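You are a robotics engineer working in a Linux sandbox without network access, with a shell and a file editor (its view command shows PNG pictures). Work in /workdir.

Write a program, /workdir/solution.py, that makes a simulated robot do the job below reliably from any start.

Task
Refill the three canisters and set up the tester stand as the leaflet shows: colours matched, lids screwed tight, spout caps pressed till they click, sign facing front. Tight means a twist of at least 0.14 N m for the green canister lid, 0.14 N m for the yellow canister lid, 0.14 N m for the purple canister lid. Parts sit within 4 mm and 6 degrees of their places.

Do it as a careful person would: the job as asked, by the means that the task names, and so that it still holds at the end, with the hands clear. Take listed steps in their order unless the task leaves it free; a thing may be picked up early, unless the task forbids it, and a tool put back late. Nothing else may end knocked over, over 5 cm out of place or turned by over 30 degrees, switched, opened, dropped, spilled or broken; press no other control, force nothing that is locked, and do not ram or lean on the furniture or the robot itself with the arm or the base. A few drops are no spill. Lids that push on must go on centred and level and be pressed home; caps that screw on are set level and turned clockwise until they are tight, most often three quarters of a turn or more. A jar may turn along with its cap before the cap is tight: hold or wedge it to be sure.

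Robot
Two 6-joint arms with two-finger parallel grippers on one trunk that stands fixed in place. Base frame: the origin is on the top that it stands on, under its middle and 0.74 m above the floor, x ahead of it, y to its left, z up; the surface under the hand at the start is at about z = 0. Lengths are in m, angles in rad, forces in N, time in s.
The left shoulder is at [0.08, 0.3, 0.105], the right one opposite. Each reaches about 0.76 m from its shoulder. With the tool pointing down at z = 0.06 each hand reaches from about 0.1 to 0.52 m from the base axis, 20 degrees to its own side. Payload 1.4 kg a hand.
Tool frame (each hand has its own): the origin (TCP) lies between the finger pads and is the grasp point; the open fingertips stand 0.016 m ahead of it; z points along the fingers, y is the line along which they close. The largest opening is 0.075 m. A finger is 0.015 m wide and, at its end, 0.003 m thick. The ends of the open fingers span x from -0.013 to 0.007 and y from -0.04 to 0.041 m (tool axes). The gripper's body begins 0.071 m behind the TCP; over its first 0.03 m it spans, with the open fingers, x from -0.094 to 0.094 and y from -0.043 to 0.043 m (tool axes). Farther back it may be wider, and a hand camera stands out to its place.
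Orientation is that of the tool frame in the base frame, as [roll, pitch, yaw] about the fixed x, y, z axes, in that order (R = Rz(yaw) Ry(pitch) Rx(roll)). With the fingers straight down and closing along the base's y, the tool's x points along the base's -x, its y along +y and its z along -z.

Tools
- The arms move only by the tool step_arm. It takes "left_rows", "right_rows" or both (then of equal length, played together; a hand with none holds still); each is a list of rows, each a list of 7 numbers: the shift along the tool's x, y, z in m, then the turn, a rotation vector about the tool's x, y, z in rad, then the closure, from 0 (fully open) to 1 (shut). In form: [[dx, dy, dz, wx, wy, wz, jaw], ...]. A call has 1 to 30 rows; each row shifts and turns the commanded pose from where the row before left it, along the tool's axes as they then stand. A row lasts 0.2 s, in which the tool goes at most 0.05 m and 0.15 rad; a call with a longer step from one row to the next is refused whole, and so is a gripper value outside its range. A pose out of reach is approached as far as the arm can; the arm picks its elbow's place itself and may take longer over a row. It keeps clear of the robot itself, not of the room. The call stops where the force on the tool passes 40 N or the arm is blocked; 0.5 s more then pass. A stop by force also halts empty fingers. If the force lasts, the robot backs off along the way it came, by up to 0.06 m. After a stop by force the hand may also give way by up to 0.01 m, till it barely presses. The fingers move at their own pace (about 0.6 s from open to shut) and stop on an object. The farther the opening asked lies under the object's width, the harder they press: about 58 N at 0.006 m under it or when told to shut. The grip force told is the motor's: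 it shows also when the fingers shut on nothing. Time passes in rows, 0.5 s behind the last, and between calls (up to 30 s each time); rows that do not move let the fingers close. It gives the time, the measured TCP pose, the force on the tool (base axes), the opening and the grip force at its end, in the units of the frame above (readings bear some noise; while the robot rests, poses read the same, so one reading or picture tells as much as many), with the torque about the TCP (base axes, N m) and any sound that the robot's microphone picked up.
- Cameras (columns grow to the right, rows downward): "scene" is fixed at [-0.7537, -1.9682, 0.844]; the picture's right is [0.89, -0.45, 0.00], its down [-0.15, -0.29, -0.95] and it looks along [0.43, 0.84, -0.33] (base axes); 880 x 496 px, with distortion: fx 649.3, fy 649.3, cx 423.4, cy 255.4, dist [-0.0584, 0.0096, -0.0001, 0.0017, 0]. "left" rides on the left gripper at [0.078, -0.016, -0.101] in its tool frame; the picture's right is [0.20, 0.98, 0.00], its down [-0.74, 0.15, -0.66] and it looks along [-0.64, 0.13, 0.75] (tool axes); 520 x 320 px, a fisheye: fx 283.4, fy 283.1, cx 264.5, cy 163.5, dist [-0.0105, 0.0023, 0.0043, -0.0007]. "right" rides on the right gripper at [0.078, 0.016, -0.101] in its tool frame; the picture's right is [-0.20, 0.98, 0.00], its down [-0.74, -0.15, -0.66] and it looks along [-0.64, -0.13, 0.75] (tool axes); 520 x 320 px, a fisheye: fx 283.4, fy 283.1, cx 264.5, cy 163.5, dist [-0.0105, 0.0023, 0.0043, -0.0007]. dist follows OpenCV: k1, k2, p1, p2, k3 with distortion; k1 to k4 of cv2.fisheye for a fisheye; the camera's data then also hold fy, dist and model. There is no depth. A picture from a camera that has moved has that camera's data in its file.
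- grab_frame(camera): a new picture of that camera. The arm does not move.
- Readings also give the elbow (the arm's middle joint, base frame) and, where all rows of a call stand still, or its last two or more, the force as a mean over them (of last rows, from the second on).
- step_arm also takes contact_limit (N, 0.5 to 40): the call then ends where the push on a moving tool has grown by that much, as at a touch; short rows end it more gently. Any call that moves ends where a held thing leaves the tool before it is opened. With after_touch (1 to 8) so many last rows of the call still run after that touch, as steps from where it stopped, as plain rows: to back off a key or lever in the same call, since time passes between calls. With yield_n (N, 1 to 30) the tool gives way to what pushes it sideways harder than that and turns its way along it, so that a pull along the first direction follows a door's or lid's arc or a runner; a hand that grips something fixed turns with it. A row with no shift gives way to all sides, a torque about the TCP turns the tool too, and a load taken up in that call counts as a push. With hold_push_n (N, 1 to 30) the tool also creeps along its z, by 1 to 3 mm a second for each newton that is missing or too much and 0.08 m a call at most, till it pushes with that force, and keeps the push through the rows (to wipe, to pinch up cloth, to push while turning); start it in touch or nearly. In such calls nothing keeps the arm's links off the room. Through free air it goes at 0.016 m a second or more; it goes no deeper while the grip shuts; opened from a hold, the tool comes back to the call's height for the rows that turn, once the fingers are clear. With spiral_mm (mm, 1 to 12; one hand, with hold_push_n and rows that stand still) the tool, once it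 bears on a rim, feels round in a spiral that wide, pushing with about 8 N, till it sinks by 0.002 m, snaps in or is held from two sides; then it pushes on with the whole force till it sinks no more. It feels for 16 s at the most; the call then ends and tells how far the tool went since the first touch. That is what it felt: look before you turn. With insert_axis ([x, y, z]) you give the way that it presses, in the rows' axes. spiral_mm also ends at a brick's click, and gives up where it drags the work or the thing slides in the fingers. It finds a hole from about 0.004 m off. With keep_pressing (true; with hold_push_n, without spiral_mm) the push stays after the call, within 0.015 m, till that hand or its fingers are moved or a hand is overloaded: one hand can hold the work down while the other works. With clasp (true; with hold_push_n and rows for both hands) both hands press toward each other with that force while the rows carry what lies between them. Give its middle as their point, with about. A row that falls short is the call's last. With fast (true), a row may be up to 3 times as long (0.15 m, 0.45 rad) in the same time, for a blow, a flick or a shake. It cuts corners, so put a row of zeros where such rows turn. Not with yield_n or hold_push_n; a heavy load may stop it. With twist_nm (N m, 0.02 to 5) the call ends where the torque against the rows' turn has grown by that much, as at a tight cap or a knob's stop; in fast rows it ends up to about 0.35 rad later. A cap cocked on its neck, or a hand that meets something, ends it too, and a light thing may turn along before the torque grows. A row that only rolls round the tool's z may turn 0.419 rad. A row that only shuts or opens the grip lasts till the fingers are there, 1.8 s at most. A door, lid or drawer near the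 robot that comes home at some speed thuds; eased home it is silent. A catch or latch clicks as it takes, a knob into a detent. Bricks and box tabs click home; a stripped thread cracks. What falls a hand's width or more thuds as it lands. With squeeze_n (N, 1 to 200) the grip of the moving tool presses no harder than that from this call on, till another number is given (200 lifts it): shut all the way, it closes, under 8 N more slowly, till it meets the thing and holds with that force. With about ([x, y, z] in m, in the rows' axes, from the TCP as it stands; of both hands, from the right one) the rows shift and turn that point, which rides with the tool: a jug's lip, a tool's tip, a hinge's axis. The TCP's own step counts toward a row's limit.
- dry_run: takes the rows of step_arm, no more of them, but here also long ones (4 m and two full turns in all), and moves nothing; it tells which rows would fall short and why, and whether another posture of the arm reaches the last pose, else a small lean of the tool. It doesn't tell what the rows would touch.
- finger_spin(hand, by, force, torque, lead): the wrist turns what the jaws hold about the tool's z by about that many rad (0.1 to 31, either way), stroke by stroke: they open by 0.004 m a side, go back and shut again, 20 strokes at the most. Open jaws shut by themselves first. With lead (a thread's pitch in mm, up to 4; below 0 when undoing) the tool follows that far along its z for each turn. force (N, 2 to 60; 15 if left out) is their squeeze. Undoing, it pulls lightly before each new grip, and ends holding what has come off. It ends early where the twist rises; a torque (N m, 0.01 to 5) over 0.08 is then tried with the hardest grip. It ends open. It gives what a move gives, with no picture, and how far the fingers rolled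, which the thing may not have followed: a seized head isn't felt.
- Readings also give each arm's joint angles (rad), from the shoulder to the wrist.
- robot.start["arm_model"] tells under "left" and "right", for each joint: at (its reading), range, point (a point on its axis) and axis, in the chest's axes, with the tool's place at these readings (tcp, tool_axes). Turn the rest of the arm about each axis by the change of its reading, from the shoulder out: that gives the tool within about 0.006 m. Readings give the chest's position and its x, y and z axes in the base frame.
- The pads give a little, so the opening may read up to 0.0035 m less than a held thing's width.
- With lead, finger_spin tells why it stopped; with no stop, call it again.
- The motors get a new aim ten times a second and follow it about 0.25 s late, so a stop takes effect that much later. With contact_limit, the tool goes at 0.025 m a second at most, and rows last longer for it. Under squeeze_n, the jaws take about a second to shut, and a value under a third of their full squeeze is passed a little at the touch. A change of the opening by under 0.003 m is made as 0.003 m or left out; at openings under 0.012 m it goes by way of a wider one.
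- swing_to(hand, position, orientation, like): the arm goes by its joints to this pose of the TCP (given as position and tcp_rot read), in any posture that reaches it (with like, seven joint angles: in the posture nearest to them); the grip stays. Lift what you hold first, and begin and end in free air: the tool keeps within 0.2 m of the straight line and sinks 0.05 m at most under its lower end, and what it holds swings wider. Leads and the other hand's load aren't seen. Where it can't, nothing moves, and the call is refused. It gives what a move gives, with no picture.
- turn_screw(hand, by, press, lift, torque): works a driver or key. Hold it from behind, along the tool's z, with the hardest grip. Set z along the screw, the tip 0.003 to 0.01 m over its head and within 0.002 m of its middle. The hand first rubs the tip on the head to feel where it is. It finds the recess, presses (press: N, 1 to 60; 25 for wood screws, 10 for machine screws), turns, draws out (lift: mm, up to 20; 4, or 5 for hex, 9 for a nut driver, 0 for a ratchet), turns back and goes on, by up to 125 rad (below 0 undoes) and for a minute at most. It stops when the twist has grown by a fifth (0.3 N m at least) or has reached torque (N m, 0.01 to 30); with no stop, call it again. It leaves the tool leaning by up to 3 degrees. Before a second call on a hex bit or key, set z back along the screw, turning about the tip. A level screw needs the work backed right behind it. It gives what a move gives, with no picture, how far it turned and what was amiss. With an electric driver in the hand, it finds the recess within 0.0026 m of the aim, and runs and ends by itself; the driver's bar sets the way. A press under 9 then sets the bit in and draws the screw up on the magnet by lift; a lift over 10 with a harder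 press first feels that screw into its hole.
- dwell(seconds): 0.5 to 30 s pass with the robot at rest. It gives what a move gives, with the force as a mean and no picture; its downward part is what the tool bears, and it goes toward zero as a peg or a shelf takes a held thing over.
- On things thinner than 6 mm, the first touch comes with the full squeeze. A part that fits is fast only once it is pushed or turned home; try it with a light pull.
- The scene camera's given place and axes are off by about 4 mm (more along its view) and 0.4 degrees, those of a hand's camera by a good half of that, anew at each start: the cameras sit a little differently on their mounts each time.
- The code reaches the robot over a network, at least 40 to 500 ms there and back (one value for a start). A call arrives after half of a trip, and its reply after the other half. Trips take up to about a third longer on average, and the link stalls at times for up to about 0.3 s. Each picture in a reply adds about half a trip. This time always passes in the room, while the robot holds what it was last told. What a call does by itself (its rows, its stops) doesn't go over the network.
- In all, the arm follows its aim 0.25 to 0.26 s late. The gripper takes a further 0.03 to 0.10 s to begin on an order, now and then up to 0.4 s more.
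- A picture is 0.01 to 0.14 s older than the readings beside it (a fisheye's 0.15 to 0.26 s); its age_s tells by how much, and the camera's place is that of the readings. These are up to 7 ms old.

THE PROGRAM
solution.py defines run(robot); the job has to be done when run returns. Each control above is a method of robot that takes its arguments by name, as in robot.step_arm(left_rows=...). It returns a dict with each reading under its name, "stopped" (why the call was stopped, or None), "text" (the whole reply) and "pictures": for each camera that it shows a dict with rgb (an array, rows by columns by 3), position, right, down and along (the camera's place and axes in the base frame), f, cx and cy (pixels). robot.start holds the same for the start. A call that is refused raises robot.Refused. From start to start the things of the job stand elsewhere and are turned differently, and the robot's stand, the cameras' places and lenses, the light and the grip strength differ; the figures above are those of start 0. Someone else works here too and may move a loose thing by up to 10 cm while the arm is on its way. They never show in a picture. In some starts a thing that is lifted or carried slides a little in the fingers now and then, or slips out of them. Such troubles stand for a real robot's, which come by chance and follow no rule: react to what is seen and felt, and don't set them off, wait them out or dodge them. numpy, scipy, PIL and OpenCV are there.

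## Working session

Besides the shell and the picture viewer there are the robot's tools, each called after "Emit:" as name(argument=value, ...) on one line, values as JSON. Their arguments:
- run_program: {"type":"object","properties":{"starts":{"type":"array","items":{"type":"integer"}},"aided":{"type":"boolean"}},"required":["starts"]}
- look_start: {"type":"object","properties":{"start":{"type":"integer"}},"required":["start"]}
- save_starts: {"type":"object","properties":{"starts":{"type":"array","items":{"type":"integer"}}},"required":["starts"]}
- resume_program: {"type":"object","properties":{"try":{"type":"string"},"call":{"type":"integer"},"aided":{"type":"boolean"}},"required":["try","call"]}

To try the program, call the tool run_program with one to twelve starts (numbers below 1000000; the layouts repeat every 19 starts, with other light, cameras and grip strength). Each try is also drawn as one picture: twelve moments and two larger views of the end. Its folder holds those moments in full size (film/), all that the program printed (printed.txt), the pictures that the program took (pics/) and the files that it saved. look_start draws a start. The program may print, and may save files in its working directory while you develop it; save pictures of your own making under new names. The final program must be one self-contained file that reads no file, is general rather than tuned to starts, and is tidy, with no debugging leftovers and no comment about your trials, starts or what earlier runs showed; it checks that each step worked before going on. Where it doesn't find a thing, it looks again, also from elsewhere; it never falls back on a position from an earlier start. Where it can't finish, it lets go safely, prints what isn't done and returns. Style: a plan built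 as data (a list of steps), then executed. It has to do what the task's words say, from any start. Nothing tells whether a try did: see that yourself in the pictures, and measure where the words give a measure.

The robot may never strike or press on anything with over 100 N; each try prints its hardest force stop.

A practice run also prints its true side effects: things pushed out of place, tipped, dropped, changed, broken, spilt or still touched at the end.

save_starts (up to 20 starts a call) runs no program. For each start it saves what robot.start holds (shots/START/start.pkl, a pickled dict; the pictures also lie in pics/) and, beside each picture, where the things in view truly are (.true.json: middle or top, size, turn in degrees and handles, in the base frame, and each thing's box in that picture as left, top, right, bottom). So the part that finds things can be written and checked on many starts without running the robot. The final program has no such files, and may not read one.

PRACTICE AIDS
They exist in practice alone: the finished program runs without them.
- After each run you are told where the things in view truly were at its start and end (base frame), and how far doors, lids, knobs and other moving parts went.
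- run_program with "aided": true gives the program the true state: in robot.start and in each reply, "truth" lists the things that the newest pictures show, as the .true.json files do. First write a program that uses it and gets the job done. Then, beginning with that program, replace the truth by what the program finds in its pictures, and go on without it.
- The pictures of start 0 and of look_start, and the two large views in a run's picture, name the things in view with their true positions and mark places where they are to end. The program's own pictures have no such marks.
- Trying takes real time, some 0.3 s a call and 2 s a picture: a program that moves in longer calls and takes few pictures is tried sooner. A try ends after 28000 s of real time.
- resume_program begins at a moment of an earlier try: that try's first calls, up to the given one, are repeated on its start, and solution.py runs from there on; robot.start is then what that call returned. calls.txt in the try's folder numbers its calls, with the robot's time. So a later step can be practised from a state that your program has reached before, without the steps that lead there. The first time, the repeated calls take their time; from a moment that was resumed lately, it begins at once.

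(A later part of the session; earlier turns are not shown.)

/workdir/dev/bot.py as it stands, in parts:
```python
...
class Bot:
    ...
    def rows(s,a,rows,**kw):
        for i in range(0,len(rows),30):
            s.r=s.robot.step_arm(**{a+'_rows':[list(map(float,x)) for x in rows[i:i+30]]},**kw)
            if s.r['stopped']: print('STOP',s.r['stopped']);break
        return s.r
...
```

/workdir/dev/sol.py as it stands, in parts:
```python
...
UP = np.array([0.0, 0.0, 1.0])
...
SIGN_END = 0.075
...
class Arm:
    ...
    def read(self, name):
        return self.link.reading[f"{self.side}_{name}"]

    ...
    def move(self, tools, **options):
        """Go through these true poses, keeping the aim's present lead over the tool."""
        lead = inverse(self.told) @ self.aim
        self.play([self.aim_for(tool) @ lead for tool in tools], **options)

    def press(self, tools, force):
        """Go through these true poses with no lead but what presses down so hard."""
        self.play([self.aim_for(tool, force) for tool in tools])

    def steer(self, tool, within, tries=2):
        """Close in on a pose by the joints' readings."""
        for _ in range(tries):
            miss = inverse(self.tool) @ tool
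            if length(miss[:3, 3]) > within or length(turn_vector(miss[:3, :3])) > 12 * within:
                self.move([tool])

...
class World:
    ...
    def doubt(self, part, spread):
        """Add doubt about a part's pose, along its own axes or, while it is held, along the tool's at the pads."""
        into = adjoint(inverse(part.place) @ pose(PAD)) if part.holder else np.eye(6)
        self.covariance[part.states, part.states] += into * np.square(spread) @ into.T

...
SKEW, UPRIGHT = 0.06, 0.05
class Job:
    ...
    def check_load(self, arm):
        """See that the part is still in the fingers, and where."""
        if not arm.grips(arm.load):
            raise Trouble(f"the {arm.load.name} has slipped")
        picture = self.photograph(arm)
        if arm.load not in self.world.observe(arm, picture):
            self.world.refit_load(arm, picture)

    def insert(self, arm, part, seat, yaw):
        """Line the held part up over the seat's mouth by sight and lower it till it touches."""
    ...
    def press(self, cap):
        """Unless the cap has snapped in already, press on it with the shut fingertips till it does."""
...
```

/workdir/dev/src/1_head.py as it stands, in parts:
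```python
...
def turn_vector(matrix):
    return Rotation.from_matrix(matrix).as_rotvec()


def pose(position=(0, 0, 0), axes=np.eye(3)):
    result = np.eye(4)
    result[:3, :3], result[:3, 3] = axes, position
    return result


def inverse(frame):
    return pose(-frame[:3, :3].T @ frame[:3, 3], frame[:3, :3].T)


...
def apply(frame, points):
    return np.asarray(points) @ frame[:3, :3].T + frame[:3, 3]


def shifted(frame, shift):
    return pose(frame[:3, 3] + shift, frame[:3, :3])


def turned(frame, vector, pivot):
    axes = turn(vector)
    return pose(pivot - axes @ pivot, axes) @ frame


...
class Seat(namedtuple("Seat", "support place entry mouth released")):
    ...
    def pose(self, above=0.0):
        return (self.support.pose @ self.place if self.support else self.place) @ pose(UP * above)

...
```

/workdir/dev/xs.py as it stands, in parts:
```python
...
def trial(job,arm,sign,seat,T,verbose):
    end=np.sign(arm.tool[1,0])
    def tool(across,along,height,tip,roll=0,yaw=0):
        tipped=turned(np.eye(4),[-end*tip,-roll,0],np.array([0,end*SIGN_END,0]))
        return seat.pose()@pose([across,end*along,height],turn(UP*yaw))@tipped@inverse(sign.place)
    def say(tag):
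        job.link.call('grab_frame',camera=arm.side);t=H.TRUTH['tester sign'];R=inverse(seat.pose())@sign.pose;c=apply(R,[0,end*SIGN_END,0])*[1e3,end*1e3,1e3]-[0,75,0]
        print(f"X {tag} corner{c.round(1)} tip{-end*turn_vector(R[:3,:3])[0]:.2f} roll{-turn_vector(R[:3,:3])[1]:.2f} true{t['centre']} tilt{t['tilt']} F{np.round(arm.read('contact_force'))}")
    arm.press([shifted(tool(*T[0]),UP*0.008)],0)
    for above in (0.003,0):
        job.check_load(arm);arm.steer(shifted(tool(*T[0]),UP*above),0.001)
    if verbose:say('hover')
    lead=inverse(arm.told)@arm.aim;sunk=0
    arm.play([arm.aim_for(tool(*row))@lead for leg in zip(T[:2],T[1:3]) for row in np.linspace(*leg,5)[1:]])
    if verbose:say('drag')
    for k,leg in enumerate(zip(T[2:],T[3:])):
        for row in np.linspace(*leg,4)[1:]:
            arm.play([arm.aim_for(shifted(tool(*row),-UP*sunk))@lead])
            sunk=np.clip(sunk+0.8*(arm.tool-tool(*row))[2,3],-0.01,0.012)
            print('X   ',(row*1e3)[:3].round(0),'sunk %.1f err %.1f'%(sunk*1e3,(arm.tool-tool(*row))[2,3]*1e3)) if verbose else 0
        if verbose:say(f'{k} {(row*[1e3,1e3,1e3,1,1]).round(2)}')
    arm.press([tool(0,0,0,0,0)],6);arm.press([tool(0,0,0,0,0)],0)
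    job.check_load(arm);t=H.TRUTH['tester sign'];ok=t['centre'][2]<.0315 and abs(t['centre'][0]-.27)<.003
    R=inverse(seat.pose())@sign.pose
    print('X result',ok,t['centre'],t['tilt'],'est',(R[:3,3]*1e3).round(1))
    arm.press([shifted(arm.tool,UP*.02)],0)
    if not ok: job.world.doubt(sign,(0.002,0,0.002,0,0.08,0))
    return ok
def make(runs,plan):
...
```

Emit:
resume_program(try="026_start21", call=518, aided=true)

```text
start 21: the program ran to its end; ended at 920 s after 168 calls; force stops 0; side effects: testers sign is still touched; picture: runs/032_start21/film.png
truly, at the start (base frame, m): green wipes canister middle [0.405, 0.139, 0.05], turned -92.0 degrees; green banded wipes roll middle [0.181, -0.502, 0.051], turned -131.0 degrees; yellow wipes canister middle [0.497, 0.226, 0.05], turned -33.0 degrees; yellow banded wipes roll middle [0.252, -0.671, 0.051], turned 139.0 degrees; purple wipes canister middle [0.395, 0.044, 0.05], turned -1.0 degrees; purple banded wipes roll middle [0.172, -0.31, 0.051], turned 149.0 degrees; tester sign middle [0.172, -0.197, 0.028], turned -117.0 degrees; green canister lid middle [0.245, 0.254, 0.012], turned -91.0 degrees; green spout cap middle [0.334, -0.385, 0.007], turned -86.0 degrees; yellow canister lid middle [0.145, 0.015, 0.012], turned -110.0 degrees; yellow spout cap middle [0.321, -0.471, 0.007], turned -27.0 degrees; purple canister lid middle [0.3, 0.144, 0.012], turned -124.0 degrees; purple spout cap middle [0.322, -0.584, 0.007], turned -76.0 degrees; tester stand leaflet middle [0.573, -0.142, 0.133], turned -96.0 degrees; slotted block middle [0.172, -0.197, 0.008], turned -117.0 degrees
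truly, at the end (base frame, m): green wipes canister middle [0.336, -0.076, 0.056], turned 19.0 degrees; yellow wipes canister middle [0.335, -0.17, 0.056], turned 60.0 degrees; purple wipes canister middle [0.335, -0.265, 0.056], turned 108.0 degrees; tester sign middle [0.276, -0.175, 0.05], turned -91.0 degrees; green canister lid middle [0.336, -0.076, 0.104], turned 62.0 degrees; green spout cap middle [0.336, -0.076, 0.117], turned -132.0 degrees; yellow canister lid middle [0.335, -0.17, 0.104], turned -63.0 degrees; yellow spout cap middle [0.335, -0.17, 0.117], turned 32.0 degrees; purple canister lid middle [0.335, -0.265, 0.104], turned -153.0 degrees; purple spout cap middle [0.335, -0.265, 0.117], turned 13.0 degrees; slotted block middle [0.172, -0.197, 0.008], turned -118.0 degrees; tester stand leaflet middle [0.573, -0.142, 0.133], turned -96.0 degrees
ok 686 [[0, 0, 0, 0, 0, 0]]
```

```bash
cd /workdir/runs; for d in $(ls -d 0* | tail -1); do echo $d; grep "^X\|TROUB\|REFIT" $d/trace.txt | cut -c1-170; done
```

```text
032_start21
X hover corner[ 2.5 -6.3 14.8] tip0.20 roll0.10 true[0.271, -0.171, 0.059] tilt15 F[-2.  4. -2.]
X drag corner[-13.1 -50.6   8.7] tip0.22 roll0.12 true[0.257, -0.214, 0.054] tilt16 F[-1.  4. -2.]
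X    [-11. -45.   1.] sunk 4.7 err 5.9
X    [ -5. -40.   2.] sunk 7.4 err 3.4
X    [  0. -35.   2.] sunk 7.4 err -0.1
X 0 [  0.  -35.    2.    0.2   0. ] corner[ -8.6 -38.8   0.8] tip0.22 roll-0.01 true[0.262, -0.204, 0.046] tilt14 F[-1. -0.  0.]
X    [  0. -27.   2.] sunk 7.5 err 0.1
X    [  0. -18.   2.] sunk 7.3 err -0.2
X    [  0. -10.   2.] sunk 7.6 err 0.3
X 1 [  0.  -10.    2.    0.2   0. ] corner[ -7.1 -21.9   0.5] tip0.23 roll-0.02 true[0.262, -0.187, 0.046] tilt14 F[ 1. -4.  1.]
X    [ 0. -1.  2.] sunk 7.2 err -0.5
X    [0. 9. 2.] sunk 7.4 err 0.3
X    [ 0. 18.  2.] sunk 7.8 err 0.5
X 2 [ 0.  18.   2.   0.2  0. ] corner[-7.3  7.1  0.8] tip0.23 roll-0.02 true[0.262, -0.157, 0.046] tilt14 F[ 0. -5.  2.]
X    [ 0. 16.  2.] sunk 7.7 err -0.2
X    [ 0. 14.  1.] sunk 7.7 err 0.1
X    [ 0. 12.  1.] sunk 8.5 err 0.9
X 3 [ 0. 12.  1.  0.  0.] corner[-9.  12.5  0.6] tip0.02 roll-0.03 true[0.263, -0.159, 0.031] tilt3 F[-4.  6. -2.]
X result False [0.263, -0.164, 0.029] 2 est [-7.9  8.5  0.6]
X result False [0.269, -0.19, 0.044] 12 est [ -0.9 -18.7  15.6]
X result False [0.27, -0.189, 0.037] 6 est [ -0.5 -17.8   8.7]
X result False [0.278, -0.172, 0.032] 3 est [7.7 2.5 5. ]
X result False [0.269, -0.196, 0.045] 13 est [ -0.9 -22.6  17.2]
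X hover corner[ 3.6 -6.3 14.6] tip0.20 roll0.10 true[0.272, -0.175, 0.057] tilt16 F[-1.  4. -1.]
X drag corner[  3.5 -41.4   3.5] tip0.19 roll0.15 true[0.274, -0.211, 0.045] tilt16 F[-0.  7. -1.]
X    [-11. -45.   1.] sunk 1.0 err 1.3
X    [ -5. -40.   2.] sunk 2.7 err 2.1
X    [  0. -35.   2.] sunk 4.9 err 2.8
X 0 [  0.  -35.    2.    0.2   0. ] corner[  7.2 -40.4   3.5] tip0.22 roll0.04 true[0.276, -0.209, 0.047] tilt16 F[-3.  5. -1.]
X    [  0. -27.   2.] sunk 7.8 err 3.6
X    [  0. -18.   2.] sunk 11.9 err 5.2
X    [  0. -10.   2.] sunk 12.0 err 6.0
X 1 [  0.  -10.    2.    0.2   0. ] corner[  8.8 -36.3   2.8] tip0.29 roll0.05 true[0.274, -0.203, 0.052] tilt19 F[ 3. -6.  4.]
X    [ 0. -1.  2.] sunk 12.0 err 6.3
X    [0. 9. 2.] sunk 12.0 err 6.1
X    [ 0. 18.  2.] sunk 12.0 err 6.4
X 2 [ 0.  18.   2.   0.2  0. ] corner[  9.5 -11.5   2.9] tip0.29 roll0.05 true[0.274, -0.178, 0.052] tilt20 F[ 1. -5.  4.]
X    [ 0. 16.  2.] sunk 12.0 err 7.4
X    [ 0. 14.  1.] sunk 12.0 err 8.1
X    [ 0. 12.  1.] sunk 12.0 err 9.7
X 3 [ 0. 12.  1.  0.  0.] corner[ 7.2 -5.3  4.5] tip0.08 roll0.03 true[0.277, -0.178, 0.038] tilt8 F[-2.  4. -0.]
X result False [0.277, -0.178, 0.035] 5 est [ 7.5 -5.   7.9]
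```

```bash
cd /workdir/dev && python3 - <<'E'
s=open('xs.py').read()
i=s.index("    arm.press([shifted(tool(*T[0]),UP*0.008)],0)");j=s.index("    job.check_load(arm);t=H")
s=s[:i]+'''    def legs(rows): return [tool(*row) for leg in zip(rows,rows[1:]) for row in np.linspace(*leg,5)]
    arm.press([tool(0,0,seat.mouth+0.02,0,0,SKEW)],0)
    job.check_load(arm)
    arm.steer(tool(0,0,seat.mouth+0.012,0,0,SKEW),0.0015)
    arm.move([tool(0,0,seat.mouth-0.005,0,0,SKEW)])
    arm.press([tool(0,0,seat.mouth,0,0,SKEW)],7)
    arm.press([tool(0,0,seat.mouth,0,0,SKEW)],2)
    R=inverse(seat.pose())@sign.pose;tipped=turn_vector(R[:3,:3])[0]
    R=turned(R,[-tipped,0,0],apply(R,UP*0.043));R[2,3]=seat.mouth
    old=sign.pose;sign.place=inverse(arm.tool)@seat.pose()@R
    print('X squared by %.3f dz %.1f'%(tipped,(sign.pose-old)[2,3]*1e3),H.TRUTH['tester sign']['tilt'])
    arm.press([tool(0,0,seat.mouth+0.01,0,0,SKEW),shifted(tool(*T[0]),UP*0.012)],0)
    for above in (0.005,0):
        job.check_load(arm);arm.steer(shifted(tool(*T[0]),UP*above),0.0012)
    if verbose:say('hover')
    arm.move([tool(*T[1]-[0,0,0.003,0,0])])
    if verbose:say('land')
    arm.press(legs(T[1:4]),2.5)
    say('drag')
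    c=apply(inverse(seat.pose())@sign.pose,[0,end*SIGN_END,0])
    if abs(c[0])<0.0045 and c[2]<0.007:
        arm.press(legs(T[3:]),1)
        if verbose:say('back')
        arm.press([tool(0,0,0,0,0)],8);arm.press([tool(0,0,0,0,0)],0)
'''+s[j:]
s=s.replace("    if not ok: job.world.doubt(sign,(0.002,0,0.002,0,0.08,0))\n","")
s+="T6=[(0.0025,-0.006,0.014,0.2,0.1),(0.0025,-0.006,0.006,0.2,0.1),(-0.018,-0.056,0.004,0.2,0.1),(0,-0.04,0.003,0.2,0),(0,0.018,0.002,0.2,0),(0,0.012,0,0,0)]\n"
open('xs.py','w').write(s)
E
cat > ../solution.py <<'E'
import sys;sys.path.insert(0,'/workdir/dev')
from xs import *
run=make(['026_start*'],[(T6,1),(T6,0),(T6,0),(T6,0),(T6,0),(T6,1)])
E
```

```text
(no output)
```

Emit:
resume_program(try="026_start21", call=518, aided=true)

```text
start 21: the program ran to its end; ended at 919 s after 150 calls; force stops 0; side effects: testers sign is still touched; picture: runs/033_start21/film.png
truly, at the start (base frame, m): green wipes canister middle [0.405, 0.139, 0.05], turned -92.0 degrees; green banded wipes roll middle [0.181, -0.502, 0.051], turned -131.0 degrees; yellow wipes canister middle [0.497, 0.226, 0.05], turned -33.0 degrees; yellow banded wipes roll middle [0.252, -0.671, 0.051], turned 139.0 degrees; purple wipes canister middle [0.395, 0.044, 0.05], turned -1.0 degrees; purple banded wipes roll middle [0.172, -0.31, 0.051], turned 149.0 degrees; tester sign middle [0.172, -0.197, 0.028], turned -117.0 degrees; green canister lid middle [0.245, 0.254, 0.012], turned -91.0 degrees; green spout cap middle [0.334, -0.385, 0.007], turned -86.0 degrees; yellow canister lid middle [0.145, 0.015, 0.012], turned -110.0 degrees; yellow spout cap middle [0.321, -0.471, 0.007], turned -27.0 degrees; purple canister lid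 middle [0.3, 0.144, 0.012], turned -124.0 degrees; purple spout cap middle [0.322, -0.584, 0.007], turned -76.0 degrees; tester stand leaflet middle [0.573, -0.142, 0.133], turned -96.0 degrees; slotted block middle [0.172, -0.197, 0.008], turned -117.0 degrees
truly, at the end (base frame, m): green wipes canister middle [0.336, -0.076, 0.056], turned 19.0 degrees; yellow wipes canister middle [0.335, -0.17, 0.056], turned 60.0 degrees; purple wipes canister middle [0.335, -0.265, 0.056], turned 108.0 degrees; tester sign middle [0.27, -0.166, 0.045], turned -90.0 degrees; green canister lid middle [0.336, -0.076, 0.104], turned 62.0 degrees; green spout cap middle [0.336, -0.076, 0.117], turned -132.0 degrees; yellow canister lid middle [0.335, -0.17, 0.104], turned -63.0 degrees; yellow spout cap middle [0.335, -0.17, 0.117], turned 32.0 degrees; purple canister lid middle [0.335, -0.265, 0.104], turned -153.0 degrees; purple spout cap middle [0.335, -0.265, 0.117], turned 13.0 degrees; slotted block middle [0.17, -0.196, 0.008], turned -117.0 degrees; tester stand leaflet middle [0.573, -0.142, 0.133], turned -96.0 degrees
ok 668 [[1, 0, 0, 1, 0, 0]]
```

```bash
cd /workdir/runs; for d in $(ls -d 0* | tail -1); do echo $d; grep "^X\|TROUB\|REFIT" $d/trace.txt | cut -c1-170; done
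```

```text
033_start21
X squared by -0.002 dz -1.1 1
X hover corner[  4.6 -10.2  18.9] tip0.22 roll0.11 true[0.271, -0.174, 0.065] tilt15 F[ 1. -2.  1.]
X land corner[ 4.1 -8.7 11.7] tip0.22 roll0.11 true[0.271, -0.173, 0.058] tilt15 F[-0. -0.  2.]
X drag corner[ -2.  -27.   -3.3] tip0.15 roll0.01 true[0.269, -0.192, 0.038] tilt7 F[0. 1. 0.]
X back corner[-0.8  0.5  1.8] tip0.05 roll-0.00 true[0.27, -0.169, 0.036] tilt2 F[-1.  1. -0.]
X result True [0.27, -0.17, 0.03] 1 est [-0.  -1.2 -0.4]
X squared by -0.004 dz 1.3 1
X drag corner[ -0.9 -28.6  -5.1] tip0.15 roll0.01 true[0.269, -0.194, 0.036] tilt6 F[-4.  5.  0.]
X result False [0.275, -0.172, 0.039] 0 est [ 4.7 -2.2 10.1]
X squared by -0.017 dz -1.1 0
X drag corner[ -1.1 -27.3  -3.8] tip0.15 roll0.01 true[0.269, -0.194, 0.037] tilt7 F[-3.  5. -1.]
X result False [0.274, -0.173, 0.039] 0 est [ 4.3 -3.2  9.4]
X squared by -0.011 dz 0.0 0
X drag corner[ -1.7 -27.5  -3.9] tip0.15 roll0.01 true[0.27, -0.194, 0.037] tilt7 F[-3.  3. -0.]
X result True [0.27, -0.171, 0.029] 1 est [0.2 0.8 0.1]
X squared by 0.002 dz 0.1 0
X drag corner[ -0.3 -32.2  -5.3] tip0.16 roll0.01 true[0.27, -0.199, 0.036] tilt5 F[-3.  5. -1.]
   REFIT sign shift [ 2.8  0.1 -0.7] turn [-0.   6.3 -1. ]
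X result False [0.278, -0.165, 0.034] 4 est [ 7.  12.9  5.5]
X squared by -0.005 dz -2.1 3
X hover corner[ 3.8 -9.3 20.4] tip0.22 roll0.11 true[0.271, -0.176, 0.067] tilt16 F[ 0. -1.  2.]
X land corner[ 2.7 -7.4  9.7] tip0.21 roll0.10 true[0.27, -0.174, 0.055] tilt15 F[1. 1. 3.]
X drag corner[ -1.1 -31.7  -6.2] tip0.16 roll0.02 true[0.269, -0.199, 0.036] tilt6 F[-2.  3. -0.]
X back corner[-1.4 10.6  4.2] tip0.02 roll-0.00 true[0.271, -0.16, 0.036] tilt3 F[-5.  6.  2.]
   REFIT sign shift [-3.2 -0.   0. ] turn [0.1 4.  0.1]
X result False [0.271, -0.166, 0.034] 4 est [0.3 6.3 5.3]
```

```bash
cd /workdir/dev && python3 - <<'E'
s=open('xs.py').read()
s=s.replace("arm.press(legs(T[3:]),1)","arm.press(legs(T[3:6]),2.5)")
s=s.replace("arm.press([tool(0,0,0,0,0)],8);","arm.press(legs(T[5:]),7);")
s+="T7=[(0.0025,-0.006,0.014,0.2,0.1),(0.0025,-0.006,0.006,0.2,0.1),(-0.016,-0.05,0.004,0.2,0.1),(0,-0.035,0.003,0.2,0),(0,0.018,0.002,0.2,0),(0,0.012,0,0.09,0),(0,0.002,0,0,0)]\n"
open('xs.py','w').write(s)
E
cat > ../solution.py <<'E'
import sys;sys.path.insert(0,'/workdir/dev')
from xs import *
run=make(['026_start*'],[(T7,1),(T7,0),(T7,0),(T7,0),(T7,0),(T7,0)])
E
```

```text
(no output)
```

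Emit:
resume_program(try="026_start21", call=518, aided=true)

```text
start 21: the program ran to its end; ended at 921 s after 140 calls; force stops 0; side effects: testers sign is still touched; picture: runs/034_start21/film.png
truly, at the start (base frame, m): green wipes canister middle [0.405, 0.139, 0.05], turned -92.0 degrees; green banded wipes roll middle [0.181, -0.502, 0.051], turned -131.0 degrees; yellow wipes canister middle [0.497, 0.226, 0.05], turned -33.0 degrees; yellow banded wipes roll middle [0.252, -0.671, 0.051], turned 139.0 degrees; purple wipes canister middle [0.395, 0.044, 0.05], turned -1.0 degrees; purple banded wipes roll middle [0.172, -0.31, 0.051], turned 149.0 degrees; tester sign middle [0.172, -0.197, 0.028], turned -117.0 degrees; green canister lid middle [0.245, 0.254, 0.012], turned -91.0 degrees; green spout cap middle [0.334, -0.385, 0.007], turned -86.0 degrees; yellow canister lid middle [0.145, 0.015, 0.012], turned -110.0 degrees; yellow spout cap middle [0.321, -0.471, 0.007], turned -27.0 degrees; purple canister lid middle [0.3, 0.144, 0.012], turned -124.0 degrees; purple spout cap middle [0.322, -0.584, 0.007], turned -76.0 degrees; tester stand leaflet middle [0.573, -0.142, 0.133], turned -96.0 degrees; slotted block middle [0.172, -0.197, 0.008], turned -117.0 degrees
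truly, at the end (base frame, m): green wipes canister middle [0.337, -0.075, 0.056], turned 18.0 degrees; yellow wipes canister middle [0.335, -0.17, 0.056], turned 60.0 degrees; purple wipes canister middle [0.335, -0.265, 0.056], turned 108.0 degrees; tester sign middle [0.27, -0.16, 0.039], turned -90.0 degrees; green canister lid middle [0.337, -0.075, 0.104], turned 62.0 degrees; green spout cap middle [0.337, -0.075, 0.117], turned -132.0 degrees; yellow canister lid middle [0.335, -0.17, 0.104], turned -63.0 degrees; yellow spout cap middle [0.335, -0.17, 0.117], turned 32.0 degrees; purple canister lid middle [0.335, -0.265, 0.104], turned -153.0 degrees; purple spout cap middle [0.335, -0.265, 0.117], turned 13.0 degrees; slotted block middle [0.172, -0.197, 0.008], turned -118.0 degrees; tester stand leaflet middle [0.573, -0.142, 0.133], turned -96.0 degrees
ok 658 [[0, 1, 0, 0, 1, 0]]
```

Emit:
resume_program(try="026_start26", call=523, aided=true)

```text
start 26: the program ran to its end; ended at 840 s after 143 calls; force stops 0; side effects: testers sign is still touched; picture: runs/035_start26/film.png
truly, at the start (base frame, m): green wipes canister middle [0.41, 0.639, 0.05], turned -96.0 degrees; green banded wipes roll middle [0.096, 0.089, 0.051], turned -128.0 degrees; yellow wipes canister middle [0.404, 0.751, 0.05], turned -71.0 degrees; yellow banded wipes roll middle [0.224, 0.005, 0.051], turned 129.0 degrees; purple wipes canister middle [0.377, 0.539, 0.05], turned -89.0 degrees; purple banded wipes roll middle [0.183, 0.202, 0.051], turned 102.0 degrees; tester sign middle [0.2, 0.429, 0.028], turned -89.0 degrees; green canister lid middle [0.27, 0.738, 0.012], turned -104.0 degrees; green spout cap middle [0.293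, 0.141, 0.007], turned -116.0 degrees; yellow canister lid middle [0.285, 0.526, 0.012], turned -83.0 degrees; yellow spout cap middle [0.382, 0.125, 0.007], turned -40.0 degrees; purple canister lid middle [0.259, 0.628, 0.012], turned -158.0 degrees; purple spout cap middle [0.173, -0.137, 0.007], turned 13.0 degrees; blue label back middle [0.355, -0.325, 0.009], turned -86.0 degrees; pink label back middle [0.44, -0.325, 0.009], turned -96.0 degrees; black end cap middle [0.315, -0.225, 0.009], turned -98.0 degrees
truly, at the end (base frame, m): green wipes canister middle [0.335, 0.425, 0.056], turned 4.0 degrees; yellow wipes canister middle [0.335, 0.33, 0.056], turned 23.0 degrees; purple wipes canister middle [0.335, 0.235, 0.056], turned 60.0 degrees; tester sign middle [0.265, 0.328, 0.042], turned -90.0 degrees; green canister lid middle [0.335, 0.425, 0.104], turned 121.0 degrees; green spout cap middle [0.335, 0.425, 0.117], turned -41.0 degrees; yellow canister lid middle [0.335, 0.33, 0.104], turned -36.0 degrees; yellow spout cap middle [0.335, 0.33, 0.117], turned -56.0 degrees; purple canister lid middle [0.335, 0.235, 0.104], turned -172.0 degrees; purple spout cap middle [0.335, 0.235, 0.117], turned 73.0 degrees; slotted block middle [0.199, 0.429, 0.008], turned -89.0 degrees; tester stand leaflet middle [0.597, 0.406, 0.133], turned -95.0 degrees; blue label back middle [0.355, -0.325, 0.009], turned -86.0 degrees; orange label back middle [0.27, -0.325, 0.009], turned -87.0 degrees; black end cap middle [0.315, -0.225, 0.009], turned -98.0 degrees; pink label back middle [0.44, -0.325, 0.009], turned -96.0 degrees
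ok 666 [[1, 1, 1, 1, 1, 1]]
```

```bash
cd /workdir/runs; for d in $(ls -d 0* | tail -2); do echo $d; grep "^X\|TROUB\|REFIT" $d/trace.txt | cut -c1-170; done
```

```text
034_start21
X squared by 0.001 dz -0.3 0
X hover corner[ 1.8 -6.5 15.4] tip0.21 roll0.10 true[0.269, -0.171, 0.059] tilt13 F[ 1. -3.  0.]
X land corner[ 3.7 -7.2  9.9] tip0.21 roll0.11 true[0.27, -0.171, 0.054] tilt14 F[-1.  2. -0.]
X drag corner[ -1.1 -22.8  -2.6] tip0.16 roll0.01 true[0.269, -0.188, 0.037] tilt7 F[-1.  4.  0.]
X back corner[ 0.7 -0.5 -0.1] tip0.14 roll0.00 true[0.27, -0.167, 0.04] tilt6 F[-2.  0. -0.]
X result False [0.271, -0.17, 0.033] 1 est [ 0.4 -1.4  3.9]
X squared by -0.015 dz -1.8 1
X drag corner[ -1.5 -17.2  -3.1] tip0.14 roll0.01 true[0.27, -0.185, 0.037] tilt7 F[-1.  0.  0.]
   REFIT sign shift [ 2.1 -0.3 -4.6] turn [-0.1  3.7 -1.1]
X result True [0.27, -0.17, 0.03] 1 est [-0.5  6.5  2.4]
X squared by -0.006 dz -2.3 2
X drag corner[ -1.1 -26.8  -6.5] tip0.17 roll0.02 true[0.269, -0.195, 0.036] tilt6 F[-1.  4. -2.]
   REFIT sign shift [-0.5  0.1 -0.5] turn [ 0.   5.8 -0.5]
X result False [0.271, -0.171, 0.032] 3 est [-0.2  5.6  3.9]
X squared by -0.004 dz 0.0 2
X drag corner[ -1.1 -27.   -5.6] tip0.16 roll0.01 true[0.269, -0.196, 0.036] tilt6 F[-0.  2.  0.]
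   REFIT sign shift [-0.9  0.  -0.4] turn [ 0.2  3.8 -0.2]
X result False [0.271, -0.171, 0.033] 4 est [-0.4  2.9  5.7]
X squared by 0.003 dz -0.9 0
X drag corner[ -1.5 -26.3  -5.4] tip0.16 roll0.01 true[0.269, -0.193, 0.036] tilt6 F[-2.  4.  0.]
   REFIT sign shift [-6.2  0.4 -4.3] turn [-0.4  6.2 -0.2]
X result True [0.271, -0.171, 0.031] 3 est [ 0.4  2.1 11.5]
X squared by -0.024 dz -9.3 0
X drag corner[ -0.7 -26.5  -6.3] tip0.16 roll0.01 true[0.27, -0.191, 0.036] tilt6 F[-1.  2.  0.]
   REFIT sign False
X result False [0.271, -0.163, 0.034] 5 est [0.1 4.3 4.6]
035_start26
   REFIT sign False
X squared by 0.001 dz 0.0 0
X hover corner[ 2.4 -6.4 13.1] tip0.20 roll0.10 true[0.27, 0.33, 0.057] tilt13 F[-0. -0.  1.]
X land corner[ 0.4 -5.8  2.6] tip0.20 roll0.10 true[0.268, 0.329, 0.046] tilt12 F[ 2. -0.  2.]
X drag corner[ -1.4 -39.7  -2.3] tip0.21 roll-0.01 true[0.269, 0.363, 0.043] tilt11 F[-3.  1.  1.]
X back corner[-0.1 -0.6 -2.6] tip0.14 roll-0.00 true[0.27, 0.327, 0.038] tilt7 F[1. 1. 5.]
   REFIT sign False
X result True [0.27, 0.33, 0.029] 1 est [-0.4  0.7 -0.3]
X squared by -0.002 dz 0.5 0
X drag corner[ -0.5 -36.9  -1.2] tip0.20 roll-0.00 true[0.27, 0.361, 0.042] tilt11 F[-2.  1.  0.]
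   REFIT sign False
X result True [0.27, 0.33, 0.029] 0 est [-0.3  0.6 -0.1]
X squared by 0.004 dz -0.1 1
X drag corner[ -0.5 -37.   -1.9] tip0.20 roll0.00 true[0.269, 0.361, 0.042] tilt11 F[-2.  1.  0.]
   REFIT sign False
X result True [0.27, 0.33, 0.029] 0 est [-0.3  0.6 -0.5]
X squared by 0.002 dz 0.4 0
X drag corner[ -0.4 -39.1  -1.2] tip0.21 roll-0.00 true[0.269, 0.362, 0.042] tilt11 F[-2.  3. -0.]
   REFIT sign False
X result True [0.27, 0.33, 0.029] 0 est [-0.3  0.7 -0.3]
X squared by 0.002 dz 0.3 0
X drag corner[ -0.1 -37.4  -1.1] tip0.20 roll0.00 true[0.269, 0.362, 0.042] tilt10 F[-3.  2.  1.]
   REFIT sign False
X result True [0.27, 0.33, 0.029] 0 est [-0.2  0.4 -0.2]
X squared by 0.003 dz -0.6 1
X drag corner[ -1.2 -35.9  -2.1] tip0.19 roll-0.00 true[0.269, 0.359, 0.041] tilt10 F[-0.  1. -1.]
   REFIT sign False
X result True [0.27, 0.33, 0.029] 0 est [-0.4  0.4 -0.5]
```

```bash
cd /workdir/dev; wc -l src/*.py; cat build.sh; cat xs.py; cat ../solution.py
```

```text
  273 src/1_head.py
  215 src/2_arm.py
  415 src/3_vision.py
  225 src/4_plan.py
  339 src/5_job.py
 1467 total
#!/bin/bash
cd /workdir/dev; cat src/[0-9]*.py > sol.py
"""sign slotting trials"""
from harness import *
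import harness as H
from sol import *
def trial(job,arm,sign,seat,T,verbose):
    end=np.sign(arm.tool[1,0])
    def tool(across,along,height,tip,roll=0,yaw=0):
        tipped=turned(np.eye(4),[-end*tip,-roll,0],np.array([0,end*SIGN_END,0]))
        return seat.pose()@pose([across,end*along,height],turn(UP*yaw))@tipped@inverse(sign.place)
    def say(tag):
        job.link.call('grab_frame',camera=arm.side);t=H.TRUTH['tester sign'];R=inverse(seat.pose())@sign.pose;c=apply(R,[0,end*SIGN_END,0])*[1e3,end*1e3,1e3]-[0,75,0]
        print(f"X {tag} corner{c.round(1)} tip{-end*turn_vector(R[:3,:3])[0]:.2f} roll{-turn_vector(R[:3,:3])[1]:.2f} true{t['centre']} tilt{t['tilt']} F{np.round(arm.read('contact_force'))}")
    def legs(rows): return [tool(*row) for leg in zip(rows,rows[1:]) for row in np.linspace(*leg,5)]
    arm.press([tool(0,0,seat.mouth+0.02,0,0,SKEW)],0)
    job.check_load(arm)
    arm.steer(tool(0,0,seat.mouth+0.012,0,0,SKEW),0.0015)
    arm.move([tool(0,0,seat.mouth-0.005,0,0,SKEW)])
    arm.press([tool(0,0,seat.mouth,0,0,SKEW)],7)
    arm.press([tool(0,0,seat.mouth,0,0,SKEW)],2)
    R=inverse(seat.pose())@sign.pose;tipped=turn_vector(R[:3,:3])[0]
    R=turned(R,[-tipped,0,0],apply(R,UP*0.043));R[2,3]=seat.mouth
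    old=sign.pose;sign.place=inverse(arm.tool)@seat.pose()@R
    print('X squared by %.3f dz %.1f'%(tipped,(sign.pose-old)[2,3]*1e3),H.TRUTH['tester sign']['tilt'])
    arm.press([tool(0,0,seat.mouth+0.01,0,0,SKEW),shifted(tool(*T[0]),UP*0.012)],0)
    for above in (0.005,0):
        job.check_load(arm);arm.steer(shifted(tool(*T[0]),UP*above),0.0012)
    if verbose:say('hover')
    arm.move([tool(*T[1]-[0,0,0.003,0,0])])
    if verbose:say('land')
    arm.press(legs(T[1:4]),2.5)
    say('drag')
    c=apply(inverse(seat.pose())@sign.pose,[0,end*SIGN_END,0])
    if abs(c[0])<0.0045 and c[2]<0.007:
        arm.press(legs(T[3:6]),2.5)
        if verbose:say('back')
        arm.press(legs(T[5:]),7);arm.press([tool(0,0,0,0,0)],0)
    job.check_load(arm);t=H.TRUTH['tester sign'];ok=t['centre'][2]<.0315 and abs(t['centre'][0]-.27)<.003
    R=inverse(seat.pose())@sign.pose
    print('X result',ok,t['centre'],t['tilt'],'est',(R[:3,3]*1e3).round(1))
    arm.press([shifted(arm.tool,UP*.02)],0)
    return ok
def make(runs,plan):
    def f(robot):
        job=auto(robot,*runs);res=[]
        def slot_in(self,arm,sign,seat):
            for T,v in plan: res.append(int(trial(job,arm,sign,seat,np.array(T),v)))
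            raise SystemExit
        S.Job.slot_in=slot_in
        try: step(job,'place','sign')
        except SystemExit: pass
        H.TR[:]=[res]
    return guard(f)
T1=[(0.0035,-0.010,0.014,0.2,0.1),(0.0035,-0.010,0.005,0.2,0.1),(-0.022,-0.010,-0.001,0.2,0.1),(0,-0.010,-0.001,0.2,0),(0,0.02,0.001,0.2,0),(0,0.015,0,0.06,0),(0,0.012,-0.002,-0.02,0),(0,0,-0.005,-0.02,0),(0,0,-0.003,0,0)]
T2=[(0.0035,-0.006,0.014,0.2,0.1),(0.0035,-0.006,0.004,0.2,0.1),(-0.016,-0.056,0.002,0.2,0.1),(0,-0.04,0.001,0.2,0),(0,0.02,0.003,0.2,0),(0,0.015,0,0.06,0),(0,0.012,-0.002,-0.02,0),(0,0,-0.005,-0.02,0),(0,0,-0.003,0,0)]
T3=[(0.003,-0.006,0.014,0.2,0.1),(0.003,-0.006,0.003,0.2,0.1),(-0.016,-0.056,0.001,0.2,0.1),(0,-0.04,0.001,0.2,0),(0,0.018,0.003,0.2,0),(0,0.015,0,0.06,0),(0,0.012,-0.002,-0.02,0),(0,0,-0.005,-0.02,0),(0,0,-0.003,0,0)]
T4=[(0.003,-0.006,0.014,0.2,0.1),(0.003,-0.006,0.002,0.2,0.1),(-0.002,-0.016,0.005,0.2,0.1),(-0.016,-0.056,0.004,0.2,0.1),(0,-0.04,0.002,0.2,0),(0,0.018,0.002,0.2,0),(0,0.015,0.001,0.06,0),(0,0.012,0,-0.02,0),(0,0,-0.002,-0.02,0),(0,0,0,0,0)]
T5=[(0.003,-0.006,0.014,0.2,0.1),(0.003,-0.006,0.003,0.2,0.1),(-0.016,-0.05,0.001,0.2,0.1),(0,-0.035,0.002,0.2,0),(0,-0.01,0.002,0.2,0),(0,0.018,0.002,0.2,0),(0,0.012,0.001,0,0)]
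T6=[(0.0025,-0.006,0.014,0.2,0.1),(0.0025,-0.006,0.006,0.2,0.1),(-0.018,-0.056,0.004,0.2,0.1),(0,-0.04,0.003,0.2,0),(0,0.018,0.002,0.2,0),(0,0.012,0,0,0)]
T7=[(0.0025,-0.006,0.014,0.2,0.1),(0.0025,-0.006,0.006,0.2,0.1),(-0.016,-0.05,0.004,0.2,0.1),(0,-0.035,0.003,0.2,0),(0,0.018,0.002,0.2,0),(0,0.012,0,0.09,0),(0,0.002,0,0,0)]
import sys;sys.path.insert(0,'/workdir/dev')
from xs import *
run=make(['026_start*'],[(T7,1),(T7,0),(T7,0),(T7,0),(T7,0),(T7,0)])
```

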